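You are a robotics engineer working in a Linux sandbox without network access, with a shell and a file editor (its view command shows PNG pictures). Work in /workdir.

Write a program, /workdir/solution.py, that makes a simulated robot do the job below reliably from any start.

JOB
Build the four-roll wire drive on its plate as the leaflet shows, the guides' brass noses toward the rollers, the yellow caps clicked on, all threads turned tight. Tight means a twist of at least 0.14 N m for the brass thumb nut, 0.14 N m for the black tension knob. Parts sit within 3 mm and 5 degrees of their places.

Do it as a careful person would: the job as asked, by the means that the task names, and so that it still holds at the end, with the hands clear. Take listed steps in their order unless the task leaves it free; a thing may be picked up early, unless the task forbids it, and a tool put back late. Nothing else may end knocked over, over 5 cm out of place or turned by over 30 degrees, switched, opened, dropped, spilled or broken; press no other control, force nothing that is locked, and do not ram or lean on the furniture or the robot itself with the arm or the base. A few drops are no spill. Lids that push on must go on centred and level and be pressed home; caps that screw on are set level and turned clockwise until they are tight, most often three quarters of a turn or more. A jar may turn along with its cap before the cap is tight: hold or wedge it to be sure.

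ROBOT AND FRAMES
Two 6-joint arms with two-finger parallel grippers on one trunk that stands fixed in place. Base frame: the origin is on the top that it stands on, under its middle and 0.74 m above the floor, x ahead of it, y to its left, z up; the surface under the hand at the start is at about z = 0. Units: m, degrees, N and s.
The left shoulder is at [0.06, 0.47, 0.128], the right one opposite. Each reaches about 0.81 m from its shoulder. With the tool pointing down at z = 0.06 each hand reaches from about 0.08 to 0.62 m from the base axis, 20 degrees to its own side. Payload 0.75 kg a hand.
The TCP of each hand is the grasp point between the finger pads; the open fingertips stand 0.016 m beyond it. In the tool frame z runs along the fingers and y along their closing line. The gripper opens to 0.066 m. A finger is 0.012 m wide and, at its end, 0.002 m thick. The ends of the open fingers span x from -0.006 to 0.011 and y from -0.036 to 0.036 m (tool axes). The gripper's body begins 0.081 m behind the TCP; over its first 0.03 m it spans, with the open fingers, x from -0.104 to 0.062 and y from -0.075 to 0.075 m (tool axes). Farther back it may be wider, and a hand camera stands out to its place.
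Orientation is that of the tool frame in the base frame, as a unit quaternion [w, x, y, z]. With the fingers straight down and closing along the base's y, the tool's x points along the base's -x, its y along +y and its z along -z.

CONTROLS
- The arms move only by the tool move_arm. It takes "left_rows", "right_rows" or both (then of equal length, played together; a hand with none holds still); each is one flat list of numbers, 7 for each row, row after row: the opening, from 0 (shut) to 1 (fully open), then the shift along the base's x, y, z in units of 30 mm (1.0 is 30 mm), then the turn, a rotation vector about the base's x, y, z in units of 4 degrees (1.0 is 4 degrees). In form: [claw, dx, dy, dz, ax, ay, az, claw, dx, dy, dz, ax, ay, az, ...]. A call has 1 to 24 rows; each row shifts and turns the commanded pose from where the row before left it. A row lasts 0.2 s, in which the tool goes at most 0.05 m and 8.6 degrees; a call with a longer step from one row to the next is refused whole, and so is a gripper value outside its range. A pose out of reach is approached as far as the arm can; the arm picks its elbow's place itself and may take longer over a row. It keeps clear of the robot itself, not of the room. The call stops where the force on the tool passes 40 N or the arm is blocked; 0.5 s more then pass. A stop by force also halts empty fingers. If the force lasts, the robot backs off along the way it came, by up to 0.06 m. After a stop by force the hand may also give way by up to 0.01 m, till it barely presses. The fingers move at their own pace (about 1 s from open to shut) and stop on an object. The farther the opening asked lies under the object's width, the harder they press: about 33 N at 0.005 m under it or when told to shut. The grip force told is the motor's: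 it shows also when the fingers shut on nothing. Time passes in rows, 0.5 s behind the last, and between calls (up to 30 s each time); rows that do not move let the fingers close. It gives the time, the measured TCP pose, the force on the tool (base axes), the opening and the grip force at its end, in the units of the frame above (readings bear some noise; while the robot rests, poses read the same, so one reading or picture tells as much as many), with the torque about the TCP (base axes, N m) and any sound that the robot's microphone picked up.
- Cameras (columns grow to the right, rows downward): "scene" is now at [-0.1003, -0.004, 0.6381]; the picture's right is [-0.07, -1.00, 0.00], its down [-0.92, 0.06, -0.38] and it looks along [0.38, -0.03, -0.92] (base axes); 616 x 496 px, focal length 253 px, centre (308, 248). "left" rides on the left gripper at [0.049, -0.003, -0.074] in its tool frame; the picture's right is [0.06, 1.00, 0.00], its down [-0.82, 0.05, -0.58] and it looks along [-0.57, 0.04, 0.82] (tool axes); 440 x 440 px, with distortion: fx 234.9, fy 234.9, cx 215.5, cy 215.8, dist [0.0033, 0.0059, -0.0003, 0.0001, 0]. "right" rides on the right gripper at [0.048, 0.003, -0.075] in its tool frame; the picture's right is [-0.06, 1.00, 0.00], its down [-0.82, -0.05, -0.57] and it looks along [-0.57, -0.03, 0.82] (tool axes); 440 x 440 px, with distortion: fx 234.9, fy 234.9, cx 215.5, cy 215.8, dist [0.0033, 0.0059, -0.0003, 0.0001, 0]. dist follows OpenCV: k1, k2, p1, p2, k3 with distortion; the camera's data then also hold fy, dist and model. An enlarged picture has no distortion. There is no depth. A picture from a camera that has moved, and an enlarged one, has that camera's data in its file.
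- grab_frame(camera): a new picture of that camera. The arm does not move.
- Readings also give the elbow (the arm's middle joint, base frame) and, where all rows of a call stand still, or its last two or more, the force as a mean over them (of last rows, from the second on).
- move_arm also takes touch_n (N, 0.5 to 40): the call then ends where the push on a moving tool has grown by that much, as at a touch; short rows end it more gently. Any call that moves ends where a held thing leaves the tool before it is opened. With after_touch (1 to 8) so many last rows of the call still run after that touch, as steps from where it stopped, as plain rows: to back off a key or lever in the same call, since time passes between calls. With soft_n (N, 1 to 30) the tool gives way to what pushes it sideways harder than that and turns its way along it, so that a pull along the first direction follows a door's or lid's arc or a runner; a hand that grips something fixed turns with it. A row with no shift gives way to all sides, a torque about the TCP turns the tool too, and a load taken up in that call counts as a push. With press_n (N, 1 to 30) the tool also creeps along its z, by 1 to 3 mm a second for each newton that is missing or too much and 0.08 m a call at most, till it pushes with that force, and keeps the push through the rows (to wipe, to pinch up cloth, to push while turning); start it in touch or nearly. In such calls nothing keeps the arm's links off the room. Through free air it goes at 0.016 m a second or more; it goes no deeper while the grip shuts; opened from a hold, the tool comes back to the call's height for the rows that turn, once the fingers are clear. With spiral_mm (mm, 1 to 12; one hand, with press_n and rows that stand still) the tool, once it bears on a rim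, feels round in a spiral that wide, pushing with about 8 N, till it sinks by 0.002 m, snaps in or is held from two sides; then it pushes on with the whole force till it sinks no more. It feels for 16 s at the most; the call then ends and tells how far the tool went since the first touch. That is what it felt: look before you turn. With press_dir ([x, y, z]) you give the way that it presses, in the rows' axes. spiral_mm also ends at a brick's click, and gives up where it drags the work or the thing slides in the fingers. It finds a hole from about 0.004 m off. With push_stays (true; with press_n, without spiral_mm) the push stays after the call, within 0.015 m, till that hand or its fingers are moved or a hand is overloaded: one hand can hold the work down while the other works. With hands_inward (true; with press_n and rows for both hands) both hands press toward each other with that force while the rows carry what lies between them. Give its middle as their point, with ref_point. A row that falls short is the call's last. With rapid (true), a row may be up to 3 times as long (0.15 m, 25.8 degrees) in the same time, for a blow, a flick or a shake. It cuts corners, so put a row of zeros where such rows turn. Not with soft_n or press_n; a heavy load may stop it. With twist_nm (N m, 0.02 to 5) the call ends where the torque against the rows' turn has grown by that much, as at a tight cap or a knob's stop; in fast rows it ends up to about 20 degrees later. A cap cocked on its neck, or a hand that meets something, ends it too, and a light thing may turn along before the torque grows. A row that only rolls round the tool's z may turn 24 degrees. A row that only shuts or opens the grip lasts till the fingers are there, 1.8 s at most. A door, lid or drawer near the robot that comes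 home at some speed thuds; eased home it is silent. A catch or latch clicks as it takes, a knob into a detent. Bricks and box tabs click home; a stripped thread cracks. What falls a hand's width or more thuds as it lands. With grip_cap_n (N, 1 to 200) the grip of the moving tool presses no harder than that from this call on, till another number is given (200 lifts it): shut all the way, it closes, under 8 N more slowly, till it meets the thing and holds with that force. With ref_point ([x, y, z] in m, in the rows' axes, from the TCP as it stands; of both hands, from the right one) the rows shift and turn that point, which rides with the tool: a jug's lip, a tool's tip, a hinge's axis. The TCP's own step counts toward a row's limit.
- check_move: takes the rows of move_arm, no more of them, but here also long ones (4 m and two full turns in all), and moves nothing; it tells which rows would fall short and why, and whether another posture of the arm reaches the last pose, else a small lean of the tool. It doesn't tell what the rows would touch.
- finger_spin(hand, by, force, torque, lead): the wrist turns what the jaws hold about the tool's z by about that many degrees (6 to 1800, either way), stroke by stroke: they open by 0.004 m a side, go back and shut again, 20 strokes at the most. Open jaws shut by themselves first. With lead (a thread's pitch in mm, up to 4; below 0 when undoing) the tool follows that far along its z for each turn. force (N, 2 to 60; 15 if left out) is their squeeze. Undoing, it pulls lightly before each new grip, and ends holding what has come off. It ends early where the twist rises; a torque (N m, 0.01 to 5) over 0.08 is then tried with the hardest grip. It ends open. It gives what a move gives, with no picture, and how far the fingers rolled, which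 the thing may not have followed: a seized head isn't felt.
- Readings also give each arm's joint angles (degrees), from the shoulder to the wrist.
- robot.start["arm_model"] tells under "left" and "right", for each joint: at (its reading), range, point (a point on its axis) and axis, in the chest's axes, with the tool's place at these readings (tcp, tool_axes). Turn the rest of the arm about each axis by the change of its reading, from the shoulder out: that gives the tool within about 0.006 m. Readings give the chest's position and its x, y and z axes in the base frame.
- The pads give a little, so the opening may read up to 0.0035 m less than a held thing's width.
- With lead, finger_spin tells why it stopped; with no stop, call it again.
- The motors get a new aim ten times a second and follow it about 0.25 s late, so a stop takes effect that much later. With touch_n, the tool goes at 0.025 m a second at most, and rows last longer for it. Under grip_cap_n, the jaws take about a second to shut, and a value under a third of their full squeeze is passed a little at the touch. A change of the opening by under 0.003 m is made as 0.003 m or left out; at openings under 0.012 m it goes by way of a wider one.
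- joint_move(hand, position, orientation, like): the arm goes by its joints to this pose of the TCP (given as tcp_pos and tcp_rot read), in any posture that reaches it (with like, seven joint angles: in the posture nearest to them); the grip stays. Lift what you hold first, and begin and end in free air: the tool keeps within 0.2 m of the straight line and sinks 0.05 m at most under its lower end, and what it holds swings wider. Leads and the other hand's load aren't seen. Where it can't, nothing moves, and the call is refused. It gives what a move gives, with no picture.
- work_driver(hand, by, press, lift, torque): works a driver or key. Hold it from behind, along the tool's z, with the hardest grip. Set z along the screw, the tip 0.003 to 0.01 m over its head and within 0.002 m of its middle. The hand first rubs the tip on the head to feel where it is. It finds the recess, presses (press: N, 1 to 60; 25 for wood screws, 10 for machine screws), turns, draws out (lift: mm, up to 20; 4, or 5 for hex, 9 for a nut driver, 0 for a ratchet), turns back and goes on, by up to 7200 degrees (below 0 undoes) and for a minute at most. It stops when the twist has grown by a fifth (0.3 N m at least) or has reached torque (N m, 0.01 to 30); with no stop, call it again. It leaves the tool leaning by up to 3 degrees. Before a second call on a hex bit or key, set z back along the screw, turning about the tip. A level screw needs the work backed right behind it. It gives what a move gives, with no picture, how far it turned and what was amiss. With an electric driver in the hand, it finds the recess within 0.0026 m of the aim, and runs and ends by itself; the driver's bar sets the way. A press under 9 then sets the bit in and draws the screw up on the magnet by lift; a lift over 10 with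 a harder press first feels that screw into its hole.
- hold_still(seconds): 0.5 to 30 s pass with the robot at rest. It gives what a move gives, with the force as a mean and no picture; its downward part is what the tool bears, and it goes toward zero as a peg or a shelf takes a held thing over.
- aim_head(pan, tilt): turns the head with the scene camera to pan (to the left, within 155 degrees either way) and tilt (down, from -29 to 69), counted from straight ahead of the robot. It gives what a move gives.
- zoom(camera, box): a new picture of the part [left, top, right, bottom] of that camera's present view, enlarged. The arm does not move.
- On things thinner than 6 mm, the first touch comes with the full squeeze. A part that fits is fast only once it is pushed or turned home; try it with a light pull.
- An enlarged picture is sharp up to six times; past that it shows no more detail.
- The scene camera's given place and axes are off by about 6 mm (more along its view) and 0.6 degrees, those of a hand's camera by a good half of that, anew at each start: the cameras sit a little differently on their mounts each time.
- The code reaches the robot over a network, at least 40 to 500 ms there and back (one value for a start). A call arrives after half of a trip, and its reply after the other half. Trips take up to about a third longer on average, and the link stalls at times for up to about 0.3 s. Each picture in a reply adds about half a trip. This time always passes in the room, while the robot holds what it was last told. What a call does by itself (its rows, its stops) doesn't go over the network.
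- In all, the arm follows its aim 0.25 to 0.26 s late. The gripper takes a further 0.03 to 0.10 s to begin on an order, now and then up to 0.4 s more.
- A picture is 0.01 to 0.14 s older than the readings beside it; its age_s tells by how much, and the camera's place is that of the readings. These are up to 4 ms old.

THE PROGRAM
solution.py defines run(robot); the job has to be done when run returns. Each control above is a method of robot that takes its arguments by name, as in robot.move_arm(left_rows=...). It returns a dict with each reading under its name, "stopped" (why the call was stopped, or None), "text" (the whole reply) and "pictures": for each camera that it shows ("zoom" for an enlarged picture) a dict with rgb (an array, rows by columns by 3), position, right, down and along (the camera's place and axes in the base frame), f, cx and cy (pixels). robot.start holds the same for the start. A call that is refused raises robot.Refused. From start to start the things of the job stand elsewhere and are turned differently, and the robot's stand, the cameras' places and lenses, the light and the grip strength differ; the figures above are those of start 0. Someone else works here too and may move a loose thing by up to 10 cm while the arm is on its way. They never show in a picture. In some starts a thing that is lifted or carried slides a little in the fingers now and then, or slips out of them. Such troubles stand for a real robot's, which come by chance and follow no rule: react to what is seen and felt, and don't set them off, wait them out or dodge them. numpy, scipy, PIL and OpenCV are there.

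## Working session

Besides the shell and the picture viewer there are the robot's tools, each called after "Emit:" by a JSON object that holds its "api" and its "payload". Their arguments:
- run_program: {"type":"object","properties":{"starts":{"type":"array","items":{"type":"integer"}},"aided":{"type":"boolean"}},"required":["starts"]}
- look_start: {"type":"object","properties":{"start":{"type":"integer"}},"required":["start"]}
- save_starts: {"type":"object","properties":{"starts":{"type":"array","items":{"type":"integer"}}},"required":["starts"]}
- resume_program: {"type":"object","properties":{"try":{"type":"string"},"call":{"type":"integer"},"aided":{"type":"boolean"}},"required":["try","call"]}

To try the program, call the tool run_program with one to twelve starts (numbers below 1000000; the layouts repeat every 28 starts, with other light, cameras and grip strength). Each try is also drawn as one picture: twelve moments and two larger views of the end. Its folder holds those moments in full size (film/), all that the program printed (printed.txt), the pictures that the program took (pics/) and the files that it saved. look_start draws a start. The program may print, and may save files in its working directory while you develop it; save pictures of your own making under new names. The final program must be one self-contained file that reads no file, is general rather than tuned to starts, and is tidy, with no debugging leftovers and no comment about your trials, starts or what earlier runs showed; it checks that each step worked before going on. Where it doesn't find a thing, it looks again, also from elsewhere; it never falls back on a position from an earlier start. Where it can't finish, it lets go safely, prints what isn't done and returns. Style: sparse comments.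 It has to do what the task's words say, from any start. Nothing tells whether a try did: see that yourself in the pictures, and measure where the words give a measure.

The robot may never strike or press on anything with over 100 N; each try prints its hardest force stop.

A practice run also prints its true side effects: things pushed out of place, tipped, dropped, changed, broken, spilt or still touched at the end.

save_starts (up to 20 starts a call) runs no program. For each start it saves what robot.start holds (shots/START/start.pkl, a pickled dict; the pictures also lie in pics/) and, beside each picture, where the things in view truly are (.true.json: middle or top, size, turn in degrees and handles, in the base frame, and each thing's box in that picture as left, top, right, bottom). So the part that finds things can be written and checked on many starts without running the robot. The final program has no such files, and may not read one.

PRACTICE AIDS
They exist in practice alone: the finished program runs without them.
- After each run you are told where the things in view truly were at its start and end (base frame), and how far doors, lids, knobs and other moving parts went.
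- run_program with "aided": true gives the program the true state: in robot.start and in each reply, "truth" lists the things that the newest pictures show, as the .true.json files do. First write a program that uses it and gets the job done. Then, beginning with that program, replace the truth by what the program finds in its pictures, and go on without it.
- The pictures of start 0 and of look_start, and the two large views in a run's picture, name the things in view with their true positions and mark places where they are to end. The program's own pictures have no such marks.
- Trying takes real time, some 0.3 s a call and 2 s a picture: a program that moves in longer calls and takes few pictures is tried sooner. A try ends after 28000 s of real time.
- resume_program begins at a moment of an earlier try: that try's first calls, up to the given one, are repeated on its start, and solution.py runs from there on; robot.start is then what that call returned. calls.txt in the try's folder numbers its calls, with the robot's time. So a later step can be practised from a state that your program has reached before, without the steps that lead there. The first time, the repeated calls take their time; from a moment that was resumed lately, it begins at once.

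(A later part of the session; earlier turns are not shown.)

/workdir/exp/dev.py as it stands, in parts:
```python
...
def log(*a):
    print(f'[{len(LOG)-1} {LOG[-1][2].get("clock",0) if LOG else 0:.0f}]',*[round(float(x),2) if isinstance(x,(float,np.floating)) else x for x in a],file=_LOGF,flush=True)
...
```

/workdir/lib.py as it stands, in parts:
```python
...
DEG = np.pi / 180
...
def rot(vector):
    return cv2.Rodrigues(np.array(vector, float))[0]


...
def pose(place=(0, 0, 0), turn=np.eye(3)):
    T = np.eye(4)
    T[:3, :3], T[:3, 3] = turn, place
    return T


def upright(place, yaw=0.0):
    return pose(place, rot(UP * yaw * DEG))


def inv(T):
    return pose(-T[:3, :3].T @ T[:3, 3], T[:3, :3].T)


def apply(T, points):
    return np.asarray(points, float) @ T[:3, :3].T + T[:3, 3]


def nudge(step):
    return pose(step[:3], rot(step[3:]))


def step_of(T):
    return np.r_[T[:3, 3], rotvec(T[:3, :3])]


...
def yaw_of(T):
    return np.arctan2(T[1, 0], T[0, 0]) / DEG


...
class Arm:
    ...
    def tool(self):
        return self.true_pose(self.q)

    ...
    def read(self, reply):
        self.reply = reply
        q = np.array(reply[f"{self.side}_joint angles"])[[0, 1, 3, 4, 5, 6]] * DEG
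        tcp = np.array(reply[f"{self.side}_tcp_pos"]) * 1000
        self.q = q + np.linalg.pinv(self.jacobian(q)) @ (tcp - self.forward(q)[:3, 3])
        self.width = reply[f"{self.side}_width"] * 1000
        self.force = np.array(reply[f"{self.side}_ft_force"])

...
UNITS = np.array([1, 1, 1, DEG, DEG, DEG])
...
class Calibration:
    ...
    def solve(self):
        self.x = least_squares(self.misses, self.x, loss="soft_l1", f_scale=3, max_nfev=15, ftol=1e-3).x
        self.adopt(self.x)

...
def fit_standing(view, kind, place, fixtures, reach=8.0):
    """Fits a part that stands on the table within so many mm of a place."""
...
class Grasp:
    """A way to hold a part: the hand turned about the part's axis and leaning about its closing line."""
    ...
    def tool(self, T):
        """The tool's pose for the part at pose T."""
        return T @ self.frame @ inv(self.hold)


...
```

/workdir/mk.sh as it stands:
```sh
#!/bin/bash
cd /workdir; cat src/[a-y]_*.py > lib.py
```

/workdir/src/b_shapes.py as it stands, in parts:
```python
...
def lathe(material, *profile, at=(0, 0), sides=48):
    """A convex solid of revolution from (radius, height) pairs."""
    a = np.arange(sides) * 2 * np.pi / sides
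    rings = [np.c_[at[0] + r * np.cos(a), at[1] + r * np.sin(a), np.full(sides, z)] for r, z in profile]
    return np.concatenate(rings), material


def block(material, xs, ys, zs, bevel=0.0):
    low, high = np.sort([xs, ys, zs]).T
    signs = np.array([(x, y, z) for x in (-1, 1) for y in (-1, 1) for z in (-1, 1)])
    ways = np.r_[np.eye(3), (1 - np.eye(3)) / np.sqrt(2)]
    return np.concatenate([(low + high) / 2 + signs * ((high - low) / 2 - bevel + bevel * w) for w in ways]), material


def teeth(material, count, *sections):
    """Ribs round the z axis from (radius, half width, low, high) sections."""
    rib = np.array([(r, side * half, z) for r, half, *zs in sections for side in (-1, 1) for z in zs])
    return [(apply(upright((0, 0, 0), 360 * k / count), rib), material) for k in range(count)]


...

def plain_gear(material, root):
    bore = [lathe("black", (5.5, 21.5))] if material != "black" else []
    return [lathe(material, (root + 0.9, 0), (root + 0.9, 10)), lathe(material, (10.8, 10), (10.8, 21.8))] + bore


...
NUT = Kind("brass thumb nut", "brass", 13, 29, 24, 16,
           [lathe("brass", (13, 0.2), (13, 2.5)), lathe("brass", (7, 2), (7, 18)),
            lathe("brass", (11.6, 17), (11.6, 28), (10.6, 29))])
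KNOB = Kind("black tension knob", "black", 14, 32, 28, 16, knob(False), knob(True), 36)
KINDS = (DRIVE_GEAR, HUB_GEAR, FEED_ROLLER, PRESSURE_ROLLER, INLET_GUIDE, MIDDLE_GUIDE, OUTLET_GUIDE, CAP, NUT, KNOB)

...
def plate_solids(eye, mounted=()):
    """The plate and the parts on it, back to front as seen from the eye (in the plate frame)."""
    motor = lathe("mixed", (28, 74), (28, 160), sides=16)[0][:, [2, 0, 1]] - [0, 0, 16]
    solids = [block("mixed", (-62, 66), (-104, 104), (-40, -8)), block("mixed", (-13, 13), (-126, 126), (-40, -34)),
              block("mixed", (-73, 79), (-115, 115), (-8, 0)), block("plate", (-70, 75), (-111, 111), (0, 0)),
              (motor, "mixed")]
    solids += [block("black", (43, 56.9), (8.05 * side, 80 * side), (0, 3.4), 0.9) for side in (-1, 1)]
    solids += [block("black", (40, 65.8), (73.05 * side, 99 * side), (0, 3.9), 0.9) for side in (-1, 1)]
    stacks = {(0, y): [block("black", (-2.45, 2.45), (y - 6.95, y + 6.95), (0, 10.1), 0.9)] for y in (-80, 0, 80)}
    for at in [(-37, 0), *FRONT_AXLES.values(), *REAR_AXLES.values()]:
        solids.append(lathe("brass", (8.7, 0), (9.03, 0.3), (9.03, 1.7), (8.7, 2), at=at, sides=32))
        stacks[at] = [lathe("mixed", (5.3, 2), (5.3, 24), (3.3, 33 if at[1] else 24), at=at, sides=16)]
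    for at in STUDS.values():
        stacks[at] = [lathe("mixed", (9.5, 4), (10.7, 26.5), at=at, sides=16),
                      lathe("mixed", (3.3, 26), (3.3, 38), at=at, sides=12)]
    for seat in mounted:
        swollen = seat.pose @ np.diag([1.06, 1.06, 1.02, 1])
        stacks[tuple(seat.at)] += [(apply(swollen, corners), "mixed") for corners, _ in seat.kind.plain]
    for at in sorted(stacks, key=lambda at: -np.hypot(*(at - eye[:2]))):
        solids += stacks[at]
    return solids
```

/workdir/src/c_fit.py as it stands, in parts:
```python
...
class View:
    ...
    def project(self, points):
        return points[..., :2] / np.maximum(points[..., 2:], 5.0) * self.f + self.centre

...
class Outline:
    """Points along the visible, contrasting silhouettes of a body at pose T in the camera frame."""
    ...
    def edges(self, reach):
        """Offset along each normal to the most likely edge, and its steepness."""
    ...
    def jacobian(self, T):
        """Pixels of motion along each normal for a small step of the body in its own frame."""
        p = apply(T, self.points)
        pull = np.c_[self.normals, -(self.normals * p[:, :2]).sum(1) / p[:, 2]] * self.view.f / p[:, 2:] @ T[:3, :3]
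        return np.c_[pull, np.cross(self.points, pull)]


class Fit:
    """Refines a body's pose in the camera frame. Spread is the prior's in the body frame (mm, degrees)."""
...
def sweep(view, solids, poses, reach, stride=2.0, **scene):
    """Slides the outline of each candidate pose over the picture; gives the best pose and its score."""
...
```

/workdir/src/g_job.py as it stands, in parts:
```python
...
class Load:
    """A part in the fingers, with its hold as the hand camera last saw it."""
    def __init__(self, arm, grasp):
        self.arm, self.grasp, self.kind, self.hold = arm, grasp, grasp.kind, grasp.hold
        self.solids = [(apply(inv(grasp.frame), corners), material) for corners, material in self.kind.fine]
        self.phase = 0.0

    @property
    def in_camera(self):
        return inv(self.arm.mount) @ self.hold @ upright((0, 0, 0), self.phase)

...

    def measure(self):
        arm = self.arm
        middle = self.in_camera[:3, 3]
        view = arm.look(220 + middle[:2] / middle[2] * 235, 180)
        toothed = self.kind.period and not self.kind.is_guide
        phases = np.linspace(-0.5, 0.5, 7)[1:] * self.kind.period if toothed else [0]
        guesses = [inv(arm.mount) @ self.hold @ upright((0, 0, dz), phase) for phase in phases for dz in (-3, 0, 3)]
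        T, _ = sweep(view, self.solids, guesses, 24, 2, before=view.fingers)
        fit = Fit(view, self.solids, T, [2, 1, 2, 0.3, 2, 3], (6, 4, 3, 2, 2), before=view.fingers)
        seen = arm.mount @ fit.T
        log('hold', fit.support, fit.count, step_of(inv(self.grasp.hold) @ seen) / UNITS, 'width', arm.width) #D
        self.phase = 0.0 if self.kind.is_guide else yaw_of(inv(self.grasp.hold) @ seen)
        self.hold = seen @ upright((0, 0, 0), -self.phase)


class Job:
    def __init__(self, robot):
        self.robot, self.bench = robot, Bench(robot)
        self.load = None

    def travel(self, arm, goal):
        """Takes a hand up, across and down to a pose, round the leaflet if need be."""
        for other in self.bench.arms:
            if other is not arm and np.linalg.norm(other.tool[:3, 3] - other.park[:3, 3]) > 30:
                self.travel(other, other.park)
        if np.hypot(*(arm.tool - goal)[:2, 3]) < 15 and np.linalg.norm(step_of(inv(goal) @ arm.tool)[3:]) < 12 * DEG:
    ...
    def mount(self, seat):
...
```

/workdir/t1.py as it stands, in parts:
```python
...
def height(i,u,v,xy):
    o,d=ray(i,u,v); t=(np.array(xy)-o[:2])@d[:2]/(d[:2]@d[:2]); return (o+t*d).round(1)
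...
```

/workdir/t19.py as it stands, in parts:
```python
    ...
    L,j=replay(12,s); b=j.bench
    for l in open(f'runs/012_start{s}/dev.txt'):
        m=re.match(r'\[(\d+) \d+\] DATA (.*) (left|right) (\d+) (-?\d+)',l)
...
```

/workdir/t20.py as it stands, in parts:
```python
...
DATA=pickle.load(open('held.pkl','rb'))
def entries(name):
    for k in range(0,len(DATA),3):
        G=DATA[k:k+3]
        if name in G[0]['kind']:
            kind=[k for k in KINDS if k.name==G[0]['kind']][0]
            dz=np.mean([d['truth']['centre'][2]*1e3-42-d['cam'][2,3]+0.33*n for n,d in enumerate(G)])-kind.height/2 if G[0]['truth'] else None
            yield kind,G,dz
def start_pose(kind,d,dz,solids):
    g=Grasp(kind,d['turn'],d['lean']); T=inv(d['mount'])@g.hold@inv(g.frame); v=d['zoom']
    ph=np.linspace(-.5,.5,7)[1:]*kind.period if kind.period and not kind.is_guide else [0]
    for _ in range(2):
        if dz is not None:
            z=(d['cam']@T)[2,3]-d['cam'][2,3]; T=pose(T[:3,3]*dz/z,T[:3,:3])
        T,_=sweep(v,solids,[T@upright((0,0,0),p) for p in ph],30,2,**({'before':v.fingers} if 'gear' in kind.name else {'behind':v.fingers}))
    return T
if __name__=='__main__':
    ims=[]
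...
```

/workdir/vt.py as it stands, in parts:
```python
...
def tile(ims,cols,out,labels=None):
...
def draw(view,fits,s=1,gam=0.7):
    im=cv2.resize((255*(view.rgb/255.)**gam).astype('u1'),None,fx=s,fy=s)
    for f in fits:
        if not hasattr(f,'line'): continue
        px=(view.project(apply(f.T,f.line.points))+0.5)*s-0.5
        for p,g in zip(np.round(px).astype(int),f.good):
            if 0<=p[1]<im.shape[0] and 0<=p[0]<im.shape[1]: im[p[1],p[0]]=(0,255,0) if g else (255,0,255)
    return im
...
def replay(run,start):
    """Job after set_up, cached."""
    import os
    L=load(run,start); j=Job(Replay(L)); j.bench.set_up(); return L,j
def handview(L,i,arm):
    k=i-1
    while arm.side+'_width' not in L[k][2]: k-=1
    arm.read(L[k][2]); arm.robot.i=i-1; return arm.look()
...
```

View /workdir/v/a.png

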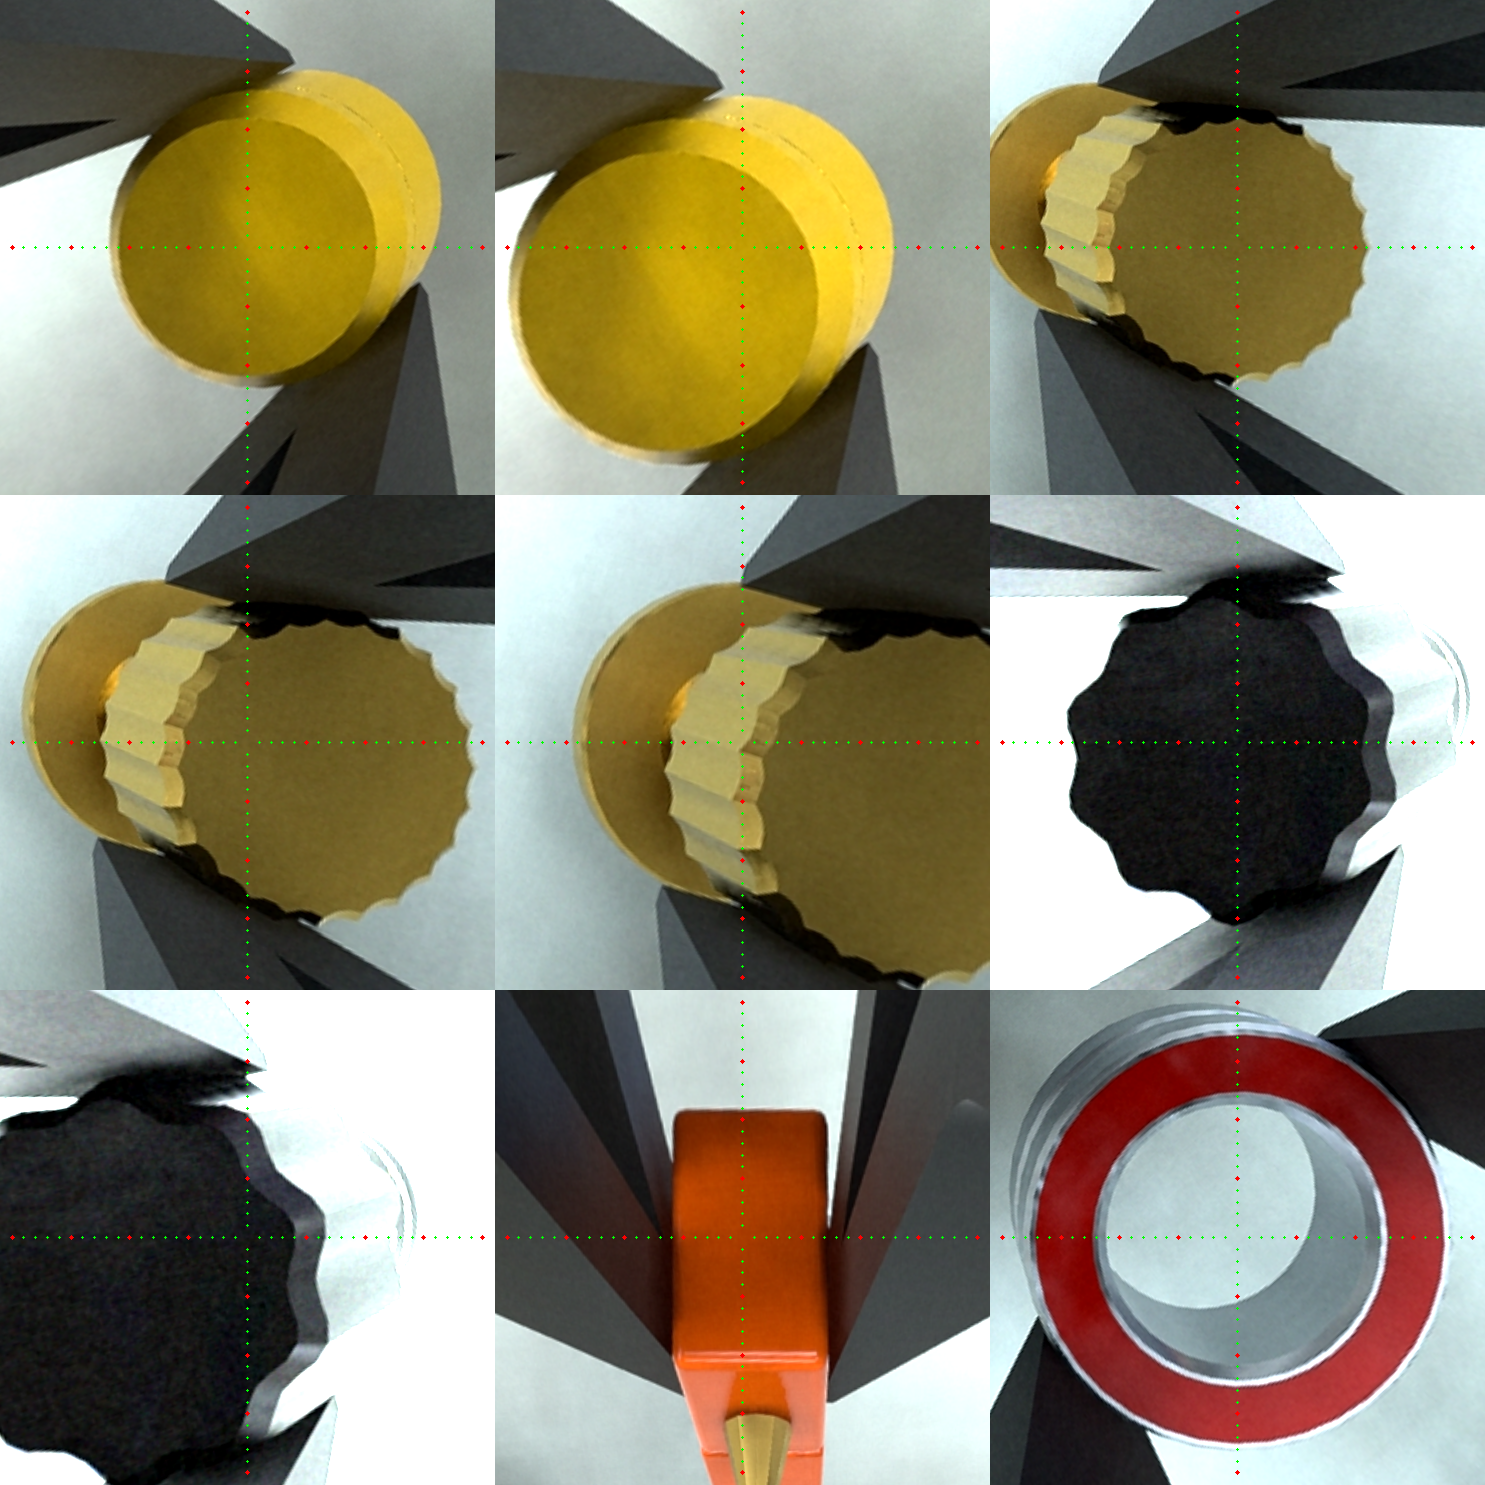

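```bash
cd /workdir && cat > t21.py <<'EOF'
from t20 import *
import sys
def m_gear(mat,count):
    def f(root,tip,hr,ht,h,hub,top,bore,z0):
        return [lathe(mat,(root,z0),(root,h)),*teeth(mat,count,(root-.5,hr,0,h),(tip,ht,0,h)),lathe('face',(root,h)),*teeth('face',count,(root-.5,hr,h),(tip,ht,h)),
                lathe('side',(hub,h),(hub,21.5)),lathe('face',(top,22)),lathe('side',(bore,22))]
    return f
def m_roller(mat): return lambda a,b:[lathe('mixed',(20,0),(20,12)),lathe('steel',(18.5,12)),lathe(mat,(a,12)),lathe('steel',(b,12))]
def m_guide(mat,*noses):
    def f(L,W,bev,r0,r1,tip,zn,rh):
        cone=lathe('brass',(r0,11.5),(r1,tip),sides=12)[0][:,[2,0,1]]
        hole=[(lathe('black',(rh,-11.5),sides=24)[0][:,[2,0,1]]+[0,0,zn],'black')] if len(noses)==1 else []
        return [block(mat,(-L,L),(-W,W),(0,32),bev),*[(cone*[w,1,1]+[0,0,zn],'brass') for w in noses],*hole,block(mat,(-L,L),(-W,W),(28,32),bev)]
    return f
def m_cap(r,z0,z1,top): return [lathe('yellow',(r,z0),(r,z1),(top,13)),lathe('face',(top,13))]
def m_nut(fl,z0,core,tip,zl,zh,top):
    return [lathe('brass',(fl,z0),(fl,2.5)),lathe('side',(core,zl),(core,zh),(top,29)),*teeth('side',20,(core-.2,1.0,zl,zh),(tip,.15,zl,zh))]
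def m_knob(st,z0,core,tip,hw,zl,zh,ch):
    return [lathe('black',(st,z0),(st,17)),lathe('black',(core,zl),(core,zh)),*teeth('black',10,(core-.5,hw,zl,zh),(tip,.6,zl,zh)),
            lathe('face',(core-ch,32)),*teeth('face',10,(core-ch-.5,hw*.9,32),(tip-ch,.55,32))]
GP=[11.5,7,1,3.7,1.5,20.6,20,3]
M={'cream':([('cream',m_gear('side',32))],[21.5,23.1,.97,.37,10,11,10.7,5.7,0]),'hub':([('hub',m_gear('black',26))],[18,19.6,.97,.37,10,11,10.7,5.7,0]),
   'roller':([('red',m_roller('red')),('green',m_roller('green'))],[17.4,12.6]),
   'guide':([('blue',m_guide('blue',1)),('white',m_guide('side',1,-1)),('orange',m_guide('orange',1))],GP),
   'cap':([('cap',m_cap)],[13,.2,11,11]),'nut':([('nut',m_nut)],[13.5,.3,11.3,12,17,28,10.4]),'knob':([('knob',m_knob)],[9.8,.2,12.9,14,3.2,16,30.8,1.2])}
NUT.period=18
def shape_fit(items,p,ims):
    """items: [kind, model, view, T, up (plate z in camera), dz]"""
    p0=p=np.array(p,float)
    for it,reach in enumerate((6,5,4,3,2.5,2,2,2)):
        n=len(p)+6*len(items); H=np.zeros((n,n)); g=np.zeros(n); H[:len(p),:len(p)]+=np.eye(len(p))/.3**2; g[:len(p)]+=(p0-p)/.3**2
        for k,(kind,f,v,T,up,dz,sc) in enumerate(items):
            S=f(*p); l=Outline(v,S,T,**sc); off,st=l.edges(reach); w=np.clip((st-1)/8,0,1)/(1+(off/(reach/2))**2)**2*0.3
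            def sup(S):
                o=np.zeros(len(l))
                for q in np.unique(l.solid): o[l.solid==q]=(l.normals[l.solid==q]@v.project(apply(T,S[q][0])).T).max(1)
                return o
            s0=sup(S); J=np.zeros((len(l),n)); J[:,:len(p)]=np.array([(sup(f(*(p+.02*e)))-s0)/.02 for e in np.eye(len(p))]).T
            a=len(p)+6*k; J[:,a:a+6]=l.jacobian(T); H+=J.T@(J*w[:,None]); g+=J.T@(w*off)
            u=T[:3,:3].T@up
            if dz is not None: H[a+2,a+2]+=1/.3**2; g[a+2]+=(dz-T[:3,3]@up)/.3**2
            for ax,e in((3,-u[1]),(4,u[0])): H[a+ax,a+ax]+=1/(.7*DEG)**2; g[a+ax]+=e/(.7*DEG)**2
            H[a+5,a+5]+=100
        x=np.linalg.solve(H,g); p=p+x[:len(p)]
        for k,i in enumerate(items): i[3]=i[3]@nudge(x[len(p)+6*k:][:6])
    print('params',p)
    for k,(kind,f,v,T,up,dz,sc) in enumerate(items):
        F=Fit(v,f(*p),T,[3,3,3,2,2,3],(4,3,2,2),**sc); u=F.T[:3,:3].T@up
        print(f'  {kind.name[:5]} {F.support:.2f} {F.count} dz {(F.T[:3,3]@up-(dz or 0)):.2f}',u[:2]/DEG,end='\n' if k%3==2 else '')
        if k in(1,4): ims.append(draw(v,[F])[20:340,60:380])
if __name__=='__main__':
  ims=[]
  for name,(ms,p) in M.items():
    if sys.argv[1:] and name not in sys.argv: continue
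    items=[]; print(name)
    for n,f in ms:
        for kind,G,dz in entries(n):
            T=start_pose(kind,dict(G[0],zoom=G[0]['table']),dz,f(*p))
            for v,d in((G[0]['table'],G[0]),(G[0]['zoom'],G[0]),(G[2]['zoom'],G[0])):
                items.append([kind,f,v,T,d['cam'][2,:3],dz,{'before':v.fingers} if 'gear' in kind.name else {'behind':v.fingers}])
    shape_fit(items,p,ims)
  tile(ims,5,'a')
EOF
python t21.py
```

```text
cream
params [21.35 22.94  0.69  0.56  9.66 10.81 10.71  5.43  0.35]
  cream 0.53 298 dz -0.10 [-0.11  0.05]  cream 0.55 309 dz -0.20 [-0.12  0.26]  cream 0.55 310 dz -0.06 [-0.14  0.16]
  cream 0.60 337 dz 0.12 [ 0.08 -0.45]  cream 0.61 341 dz 0.22 [ 0.04 -0.58]  cream 0.62 344 dz 0.17 [ 0.02 -0.5 ]
  cream 0.60 358 dz -0.29 [-0.23  0.02]  cream 0.63 372 dz -0.27 [-0.01  0.12]  cream 0.58 346 dz -0.15 [-0.    0.01]
hub
params [18.01 19.68  1.01  0.46  9.43 10.92 10.72  5.52 -0.22]
  black 0.81 395 dz 0.05 [-0.25 -0.01]  black 0.80 385 dz 0.04 [-0.3   0.01]  black 0.81 392 dz 0.07 [-0.26  0.  ]
  black 0.83 403 dz -0.03 [-0.36  0.34]  black 0.78 380 dz 0.01 [-0.37  0.36]  black 0.80 387 dz 0.00 [-0.35  0.37]
  black 0.82 412 dz -0.05 [ 0.05 -0.07]  black 0.76 380 dz -0.06 [ 0.1  -0.02]  black 0.75 382 dz -0.06 [ 0.1 -0. ]
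roller
params [17.4 12.6]
  red f 1.00 381 dz -0.13 [-0.2  -0.13]  red f 1.00 381 dz -0.10 [-0.3  -0.06]  red f 1.00 381 dz -0.09 [-0.31 -0.08]
  red f 0.99 375 dz 0.07 [0.16 0.85]  red f 1.00 379 dz 0.09 [0.1  0.79]  red f 1.00 381 dz 0.08 [0.1 0.8]
  red f 1.00 366 dz -0.02 [-0.2  -0.79]  red f 1.00 366 dz 0.01 [-0.33 -0.94]  red f 1.00 366 dz 0.01 [-0.33 -0.97]
  green 1.00 354 dz -0.16 [0.07 0.92]  green 1.00 355 dz -0.19 [0.04 0.89]  green 1.00 354 dz -0.18 [0.03 0.84]
  green 1.00 325 dz 0.11 [0.58 1.19]  green 1.00 326 dz 0.13 [0.58 1.09]  green 1.00 326 dz 0.14 [0.59 1.  ]
guideTraceback (most recent call last):
  File "/workdir/t21.py", line 58, in <module>
    T=start_pose(kind,dict(G[0],zoom=G[0]['table']),dz,f(*p))
  File "/workdir/t20.py", line 16, in start_pose
    T,_=sweep(v,solids,[T@upright((0,0,0),p) for p in ph],30,2,**({'before':v.fingers} if 'gear' in kind.name else {'behind':v.fingers}))
                                                                                                                             ^^^^^^^^^
AttributeError: 'NoneType' object has no attribute 'fingers'
```

View /workdir/v/a.png

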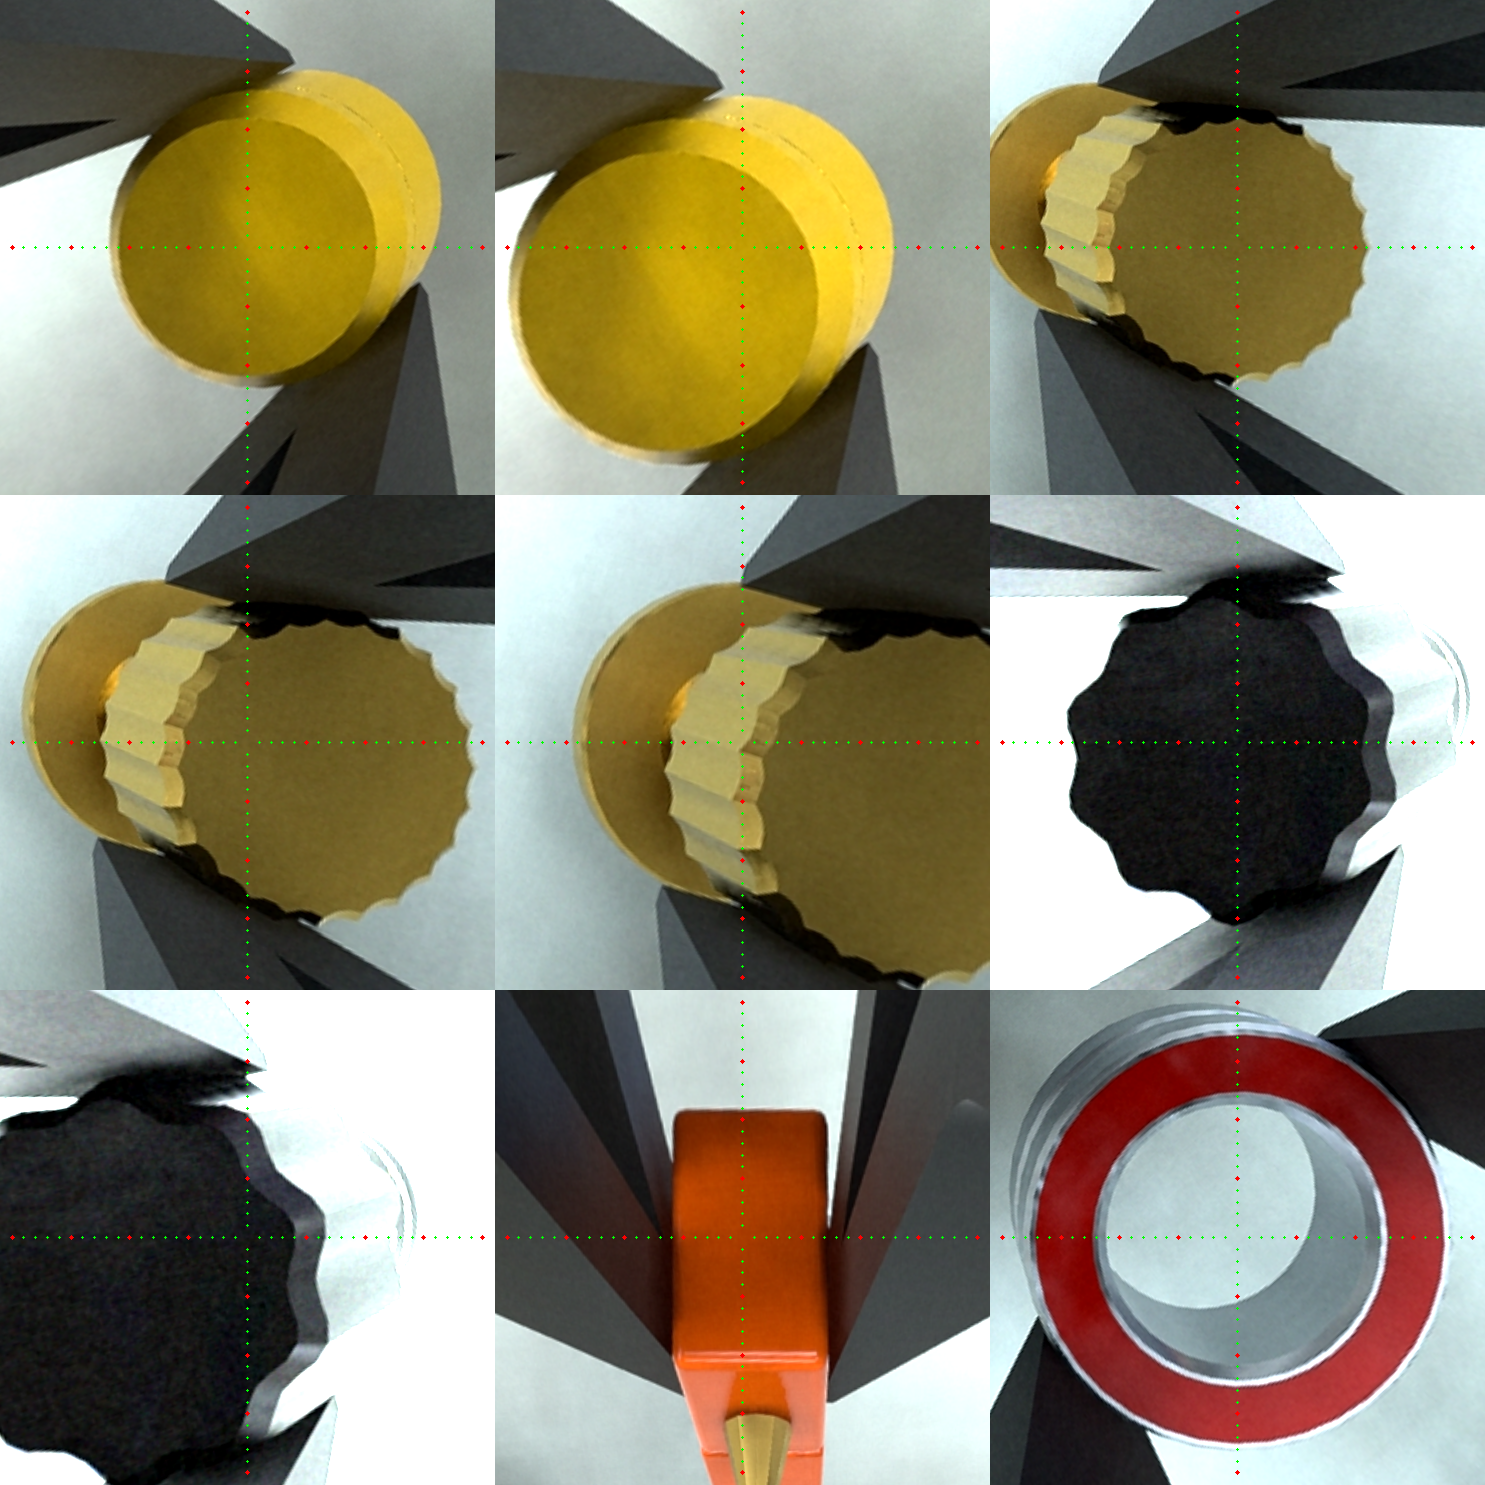

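```bash
cd /workdir && sed -i "s/^def entries(name):/for d in DATA: d['table']=d['table'] or d['zoom']\ndef entries(name):/" t20.py && for c in 30 31; do sed "s/m_gear('side',32)/m_gear('side',$c)/" t21.py > t22.py; python t22.py cream | head -3; done; python t21.py guide cap nut knob
```

```text
cream
params [21.41 23.04  1.03  0.43  9.29 10.82 10.83  5.54  0.04]
  cream 0.85 468 dz -0.04 [-0.09  0.01]  cream 0.85 469 dz -0.06 [-0.05  0.13]  cream 0.87 482 dz -0.02 [-0.08  0.06]
cream
params [21.53 23.04  0.78  0.6   9.93 11.02 10.85  5.67  0.36]
  cream 0.59 329 dz -0.60 [-0.67  0.12]  cream 0.61 345 dz 1.35 [ 0.18 -0.69]  cream 0.61 344 dz 0.54 [ 0.12 -0.21]
guide
params [11.12  6.69  0.85  3.42  1.66 19.91 19.96  2.88]
  blue  0.81 246 dz 0.08 [-0.3  -0.42]  blue  0.81 246 dz 0.08 [-0.3  -0.42]  blue  0.77 233 dz 0.04 [-0.43 -0.54]
  blue  0.83 234 dz -0.24 [-0.28  0.53]  blue  0.72 203 dz -0.24 [0.35 0.63]  blue  0.69 196 dz -0.25 [-0.15  0.59]
  white 0.81 263 dz 0.43 [-0.14 -0.27]  white 0.83 269 dz 0.28 [-0.13 -0.11]  white 0.84 276 dz 0.27 [-0.09 -0.04]
  white 0.85 300 dz 0.35 [-0.11  0.42]  white 0.86 305 dz 0.34 [-0.23  0.31]  white 0.85 300 dz 0.25 [-0.15  0.27]
  orang 0.78 266 dz -0.60 [-0.14 -0.21]  orang 0.72 241 dz -0.75 [-0.06 -0.53]  orang 0.72 242 dz -0.76 [-0.09 -0.55]
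  orang 0.73 264 dz 0.15 [-0.47 -0.45]  orang 0.73 264 dz 0.15 [-0.47 -0.45]  orang 0.71 261 dz 0.12 [-0.31 -0.24]
cap
params [12.93  0.17 11.05 11.03]
  yello 0.91 242 dz -0.18 [0.07 0.1 ]  yello 0.87 230 dz -0.36 [ 0.28 -0.26]  yello 0.81 215 dz -0.38 [ 0.25 -0.22]
  yello 0.82 191 dz 0.31 [ 0.25 -0.9 ]  yello 0.67 155 dz 0.39 [ 0.28 -0.83]  yello 0.65 150 dz 0.39 [ 0.33 -0.85]
nut
params [13.48  0.22 11.77 11.94 17.15 28.   10.4 ]
  brass 0.71 209 dz 0.18 [-0.39  0.32]  brass 0.65 189 dz 0.18 [0.09 0.06]  brass 0.63 179 dz -0.00 [-0.14 -0.02]
  brass 0.72 219 dz 0.39 [0.04 0.26]  brass 0.63 192 dz 0.20 [0.04 0.15]  brass 0.65 202 dz 0.13 [0.02 0.18]
knob
params [ 9.75  0.39 13.06 14.3   3.2  16.01 30.74  1.18]
  black 0.77 189 dz -107.79 [-0.33  0.47]  black 0.53 130 dz -109.76 [ 0.43 -1.3 ]  black 0.57 138 dz -109.71 [ 0.43 -1.3 ]
  black 0.47 130 dz -100.40 [ 0.57 -0.92]  black 0.44 121 dz -100.24 [ 0.8  -0.86]  black 0.45 126 dz -100.28 [ 0.72 -0.73]
```

View /workdir/v/a.png

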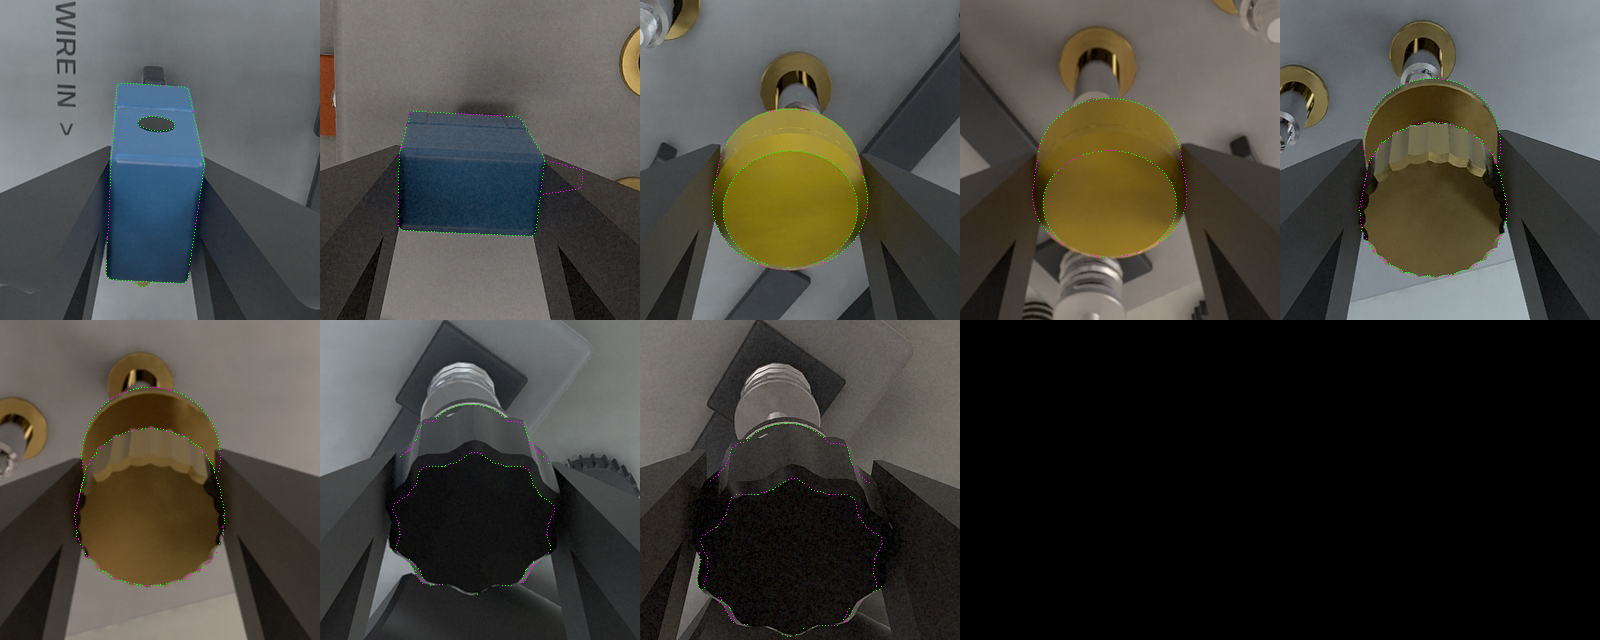

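```bash
cd /workdir && python - <<'EOF'
s=open('src/b_shapes.py').read()
old=s[s.index('def plain_gear('):s.index('KINDS = (')]
s=s.replace(old,'''def level(solid, height, way=1):
    """A solid of revolution laid along x at some height."""
    corners, material = solid
    return corners[:, [2, 0, 1]] * [way, 1, 1] + [0, 0, height], material


# Each part has a plain shape, to find it on the table, and a fine one, to measure it from close by.
def gear(material, root, count):
    bore, flank = ([], "black") if material == "black" else ([lathe("black", (5.5, 21.5))], "side")
    plain = [lathe(material, (root + 0.9, 0), (root + 0.9, 9.6)), lathe(material, (10.9, 10), (10.9, 21.8)), *bore]
    fine = []
    for look, heights in ((flank, (0, 9.4)), ("face", (9.4,))):
        fine += [lathe(look, *((root, z) for z in heights))]
        fine += teeth(look, count, (root - 0.5, 1.02, *heights), (root + 1.65, 0.45, *heights))
    return plain, fine + [lathe("side", (10.9, 9.4), (10.9, 21.5)), lathe("face", (10.77, 22)), lathe("side", (5.53, 22))]


def roller(material):
    ring = [lathe(material, (17.4, 12)), lathe("steel", (12.6, 12))]
    return ([lathe("steel", (18.5, 0), (18.5, 11.3), (17.8, 12)), *ring],
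            [lathe("mixed", (19.5, 0), (19.5, 12)), lathe("steel", (18.5, 12)), *ring])


def guide(material, *ways):
    def body(look, low=0):
        return block(look, (-11.12, 11.12), (-6.69, 6.69), (low, 32), 0.85)

    noses = [level(lathe("brass", (3.42, 11.5), (1.66, 19.91), sides=12), 20, way) for way in ways]
    if material == "white":
        return ([*noses, body("shade"), block("white", (-10.9, 10.9), (-6.5, 6.5), (31.7, 31.8))],
                [body("side"), *noses, body("side", 28)])
    hole = level(lathe("black", (2.88, -11.5), sides=24), 20)
    return [*noses, body(material)], [body(material), *noses, hole, body(material, 28)]


def cap():
    body = lathe("yellow", (12.93, 0.17), (12.93, 11.05), (11.03, 13))
    return [body], [body, lathe("face", (11.03, 13))]


def nut():
    flange, head = lathe("brass", (13.48, 0.22), (13.48, 2.5)), ((11.8, 17.15), (11.8, 28), (10.4, 29))
    return [flange, lathe("brass", (7, 2), (7, 18)), lathe("brass", *head)], [flange, lathe("side", *head)]


def knob():
    stem = lathe("black", (9.75, 0.4), (9.75, 17))
    return ([stem, lathe("black", (13.7, 16), (13.7, 31), (12.5, 32))],
            [stem, lathe("black", (13.06, 16), (13.06, 30.74)), *teeth("black", 10, (12.56, 3.2, 16, 30.74), (14.3, 0.6, 16, 30.74)),
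             lathe("face", (11.9, 32)), *teeth("face", 10, (11.4, 2.9, 32), (13.1, 0.55, 32))])


class Kind:
    """A kind of part, standing on its foot: its looks, its height and where the fingertips take it."""

    def __init__(self, name, material, shapes, height, grip_width, grip_height, period=0.0):
        self.name, self.material, self.height, self.period = name, material, height, period
        self.grip_width, self.grip_height = grip_width, grip_height
        self.plain, self.fine = shapes
        self.is_guide = period >= 180


DRIVE_GEAR = Kind("cream drive gear", "cream", gear("cream", 21.4, 30), 22, 22, 12, period=360 / 30)
HUB_GEAR = Kind("black hub gear", "black", gear("black", 18.02, 26), 22, 22, 12, period=360 / 26)
FEED_ROLLER = Kind("red feed roller", "red", roller("red"), 12, 37, 2)
PRESSURE_ROLLER = Kind("green pressure roller", "green", roller("green"), 12, 37, 2)
INLET_GUIDE = Kind("blue inlet guide", "blue", guide("blue", 1), 32, 14, 14, period=360)
MIDDLE_GUIDE = Kind("white middle guide", "white", guide("white", 1, -1), 32, 14, 14, period=180)
OUTLET_GUIDE = Kind("orange outlet guide", "orange", guide("orange", 1), 32, 14, 14, period=360)
CAP = Kind("yellow axle cap", "yellow", cap(), 13, 26, 2.5)
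NUT = Kind("brass thumb nut", "brass", nut(), 29, 24, 16)
KNOB = Kind("black tension knob", "black", knob(), 32, 28.5, 16, period=36)
''')
s=s.replace('''    motor = lathe("mixed", (28, 74), (28, 160), sides=16)[0][:, [2, 0, 1]] - [0, 0, 16]
''','').replace('''(motor, "mixed")]''','''level(lathe("mixed", (28, 74), (28, 160), sides=16), -16)]''')
open('src/b_shapes.py','w').write(s)
s=open('src/g_job.py').read()
old=s[s.index('    def measure(self):'):s.index('class Job')]
s=s.replace(old,'''    def measure(self):
        arm = self.arm
        middle = self.in_camera[:3, 3]
        view = arm.look(220 + middle[:2] / middle[2] * 235, 180)
        scene = {"before" if self.kind in (DRIVE_GEAR, HUB_GEAR) else "behind": view.fingers}
        toothed = self.kind.period and not self.kind.is_guide
        phases = np.linspace(-0.5, 0.5, 7)[1:] * self.kind.period if toothed else [0]
        fits = []
        for pitch in (0, -6, 6, -13, 13, -22, 22):
            tipped = inv(arm.mount) @ self.hold @ pose(turn=rot([0, pitch * DEG, 0]))
            guesses = [pose(tipped[:3, 3] * farther) @ tipped @ upright((0, 0, 0), phase)
                       for phase in phases for farther in (-0.04, 0, 0.04)]
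            T, _ = sweep(view, self.solids, guesses, 30, 2, **scene)
            fits.append(Fit(view, self.solids, T, [3, 3, 3, 0.5, 2, 3], (6, 4, 3, 2, 2), **scene))
            if fits[-1].support > 0.9 * self.support:
                break
        fit = max(fits, key=lambda fit: fit.support)
        self.support = fit.support
        seen = arm.mount @ fit.T
        log('hold', len(fits), fit.support, fit.count, step_of(inv(self.grasp.hold) @ seen) / UNITS, 'width', arm.width) #D
        self.phase = 0.0 if self.kind.is_guide else yaw_of(inv(self.grasp.hold) @ seen)
        self.hold = seen @ upright((0, 0, 0), -self.phase)


''').replace("        self.phase = 0.0\n","        self.phase, self.support = 0.0, 0.6\n")
open('src/g_job.py','w').write(s)
EOF
./mk.sh; cat > t22.py <<'EOF'
from vt import *
import re,time
for s in (3,4,10):
    L,j=replay(12,s); b=j.bench
    for l in open(f'runs/012_start{s}/dev.txt'):
        m=re.match(r'.* plan (.*) \(.*\) (left|right) .* pick (\d+) (-?\d+)',l)
        if m: kind=[k for k in KINDS if k.name==m[1]][0]; arm=b.arms[m[2]=='right']; g=Grasp(kind,int(m[3]),int(m[4]))
        m=re.match(r'\[(\d+) \d+\] at part',l)
        if m:
            i=int(m[1]); v=handview(L,i,arm); P=arm.tool@g.hold@inv(g.frame); f=fit_standing(v,kind,P[:3,3],v.fingers,6)
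            off=step_of(inv(g.hold)@arm.mount@f.T@pose(g.frame[:3,3]))[:3]; print(s,kind.name[:12],g.lean,'open',off,round((v.pose@f.T)[2,3],1),end=' ')
            if i+3<len(L):
                handview(L,i+3,arm); arm.robot.i-=1; ld=Load(arm,g); t=time.time(); ld.measure(); print('held',step_of(inv(g.hold)@ld.hold)/UNITS,round(ld.support,2),round(time.time()-t,1))
            else: print()
EOF
python t22.py
```

```text
3 cream drive  0 open [-0.54  0.26 -2.22] -0.2 held [-0.81 -0.1  -1.23 -0.18 -0.21 -0.  ] 0.83 0.7
3 black hub ge 0 open [-0.1   0.65 -0.  ] 0.6 held [ 0.1  -0.09 -0.62 -0.07 -0.09 -0.  ] 0.81 0.7
3 red feed rol 0 open [-1.6   1.15 -0.69] 0.8 held [-2.37  0.22 -0.43  0.07  0.24 -0.  ] 1.0 0.1
3 green pressu 10 open [-2.    0.73 -3.08] -0.1 held [-2.14  0.22 -2.84 -0.01  0.13  0.  ] 1.0 0.1
3 blue inlet g 0 open [-3.19 -1.66  1.17] -0.9 held [-2.53 -0.14  1.79  0.07  0.34  0.15] 0.9 0.1
3 white middle 0 open [-1.37  0.15 -2.03] -1.4 held [-2.26 -0.19  0.56  0.3   0.14  0.08] 0.79 0.1
3 orange outle 0 open [-1.35  1.29  3.77] -0.6 held [-2.27 -0.19  4.98  0.23  0.04 -0.03] 0.77 0.1
3 yellow axle  0 open [-1.27  2.02  1.44] -0.7 held [-0.53 -0.14  2.18  0.   -0.29  0.  ] 0.92 0.1
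3 brass thumb  0 open [1.38 0.51 0.11] 0.2 held [ 1.5   0.23 -1.21  0.13  0.25 -0.  ] 0.67 0.1
3 black tensio 0 open [-3.08  2.11 -0.36] -1.5 held [-3.51 -0.1   1.56 -0.19  0.7   0.  ] 0.77 0.3
4 cream drive  0 open [ 1.02 -0.46  0.97] 1.0 held [ 1.23 -0.15  0.68 -0.06  0.01  0.  ] 0.83 0.5
4 black hub ge 0 open [ 0.21 -0.96  0.7 ] 1.1 held [ 0.85 -0.12 -0.03 -0.17  0.17  0.  ] 0.83 0.5
4 red feed rol 0 open [ 0.71  0.43 -1.73] -1.2 held [ 1.41  0.01 -2.22  0.1   0.01 -0.  ] 0.99 0.1
4 green pressu 0 open [-1.44 -0.11 -1.85] -0.3 
10 cream drive  0 open [ 1.01  0.14 -1.04] 0.4 held [ 1.54 -0.14 -0.99 -0.08 -0.09 -0.  ] 0.83 0.8
10 black hub ge 0 open [ 1.2  -1.18  1.37] 1.4 held [ 2.25 -0.12 -0.02 -0.24 -0.    0.  ] 0.82 0.6
10 red feed rol 0 open [-0.5  -0.3  -2.02] -1.4 held [-0.13 -0.   -2.73  0.13  0.06 -0.  ] 1.0 0.1
10 green pressu 10 open [ 2.39  3.38 -3.33] 2.3 held [ 5.14 -0.1  -6.03  0.44 -0.45  0.  ] 1.0 0.1
10 blue inlet g -10 open [-0.02 -1.49 -0.07] 0.3 held [-0.57 -0.19  1.69 -0.24  0.62  0.07] 0.83 0.0
10 white middle 0 open [ 1.   -0.12  0.71] 0.8 held [ 0.58 -0.2   0.85 -0.07 -0.05 -0.15] 0.85 0.1
10 orange outle 0 open [0.05 1.77 2.83] 0.1 held [-0.86 -0.15  3.29  0.06 -0.08  0.57] 0.68 0.1
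10 yellow axle  10 open [ 0.4   0.74 -1.19] -1.0 held [ 1.07 -0.01 -3.3  -0.    0.23  0.  ] 0.82 0.1
10 brass thumb  0 open [-1.   -1.7   1.05] -0.8 held [-1.46  0.03 -0.13  0.08  0.26 -0.  ] 0.74 0.0
10 black tensio 0 open [-0.16 -1.25  4.64] 0.1 held [-0.75 -0.13  5.17 -0.25  0.23  0.  ] 0.64 0.3
```

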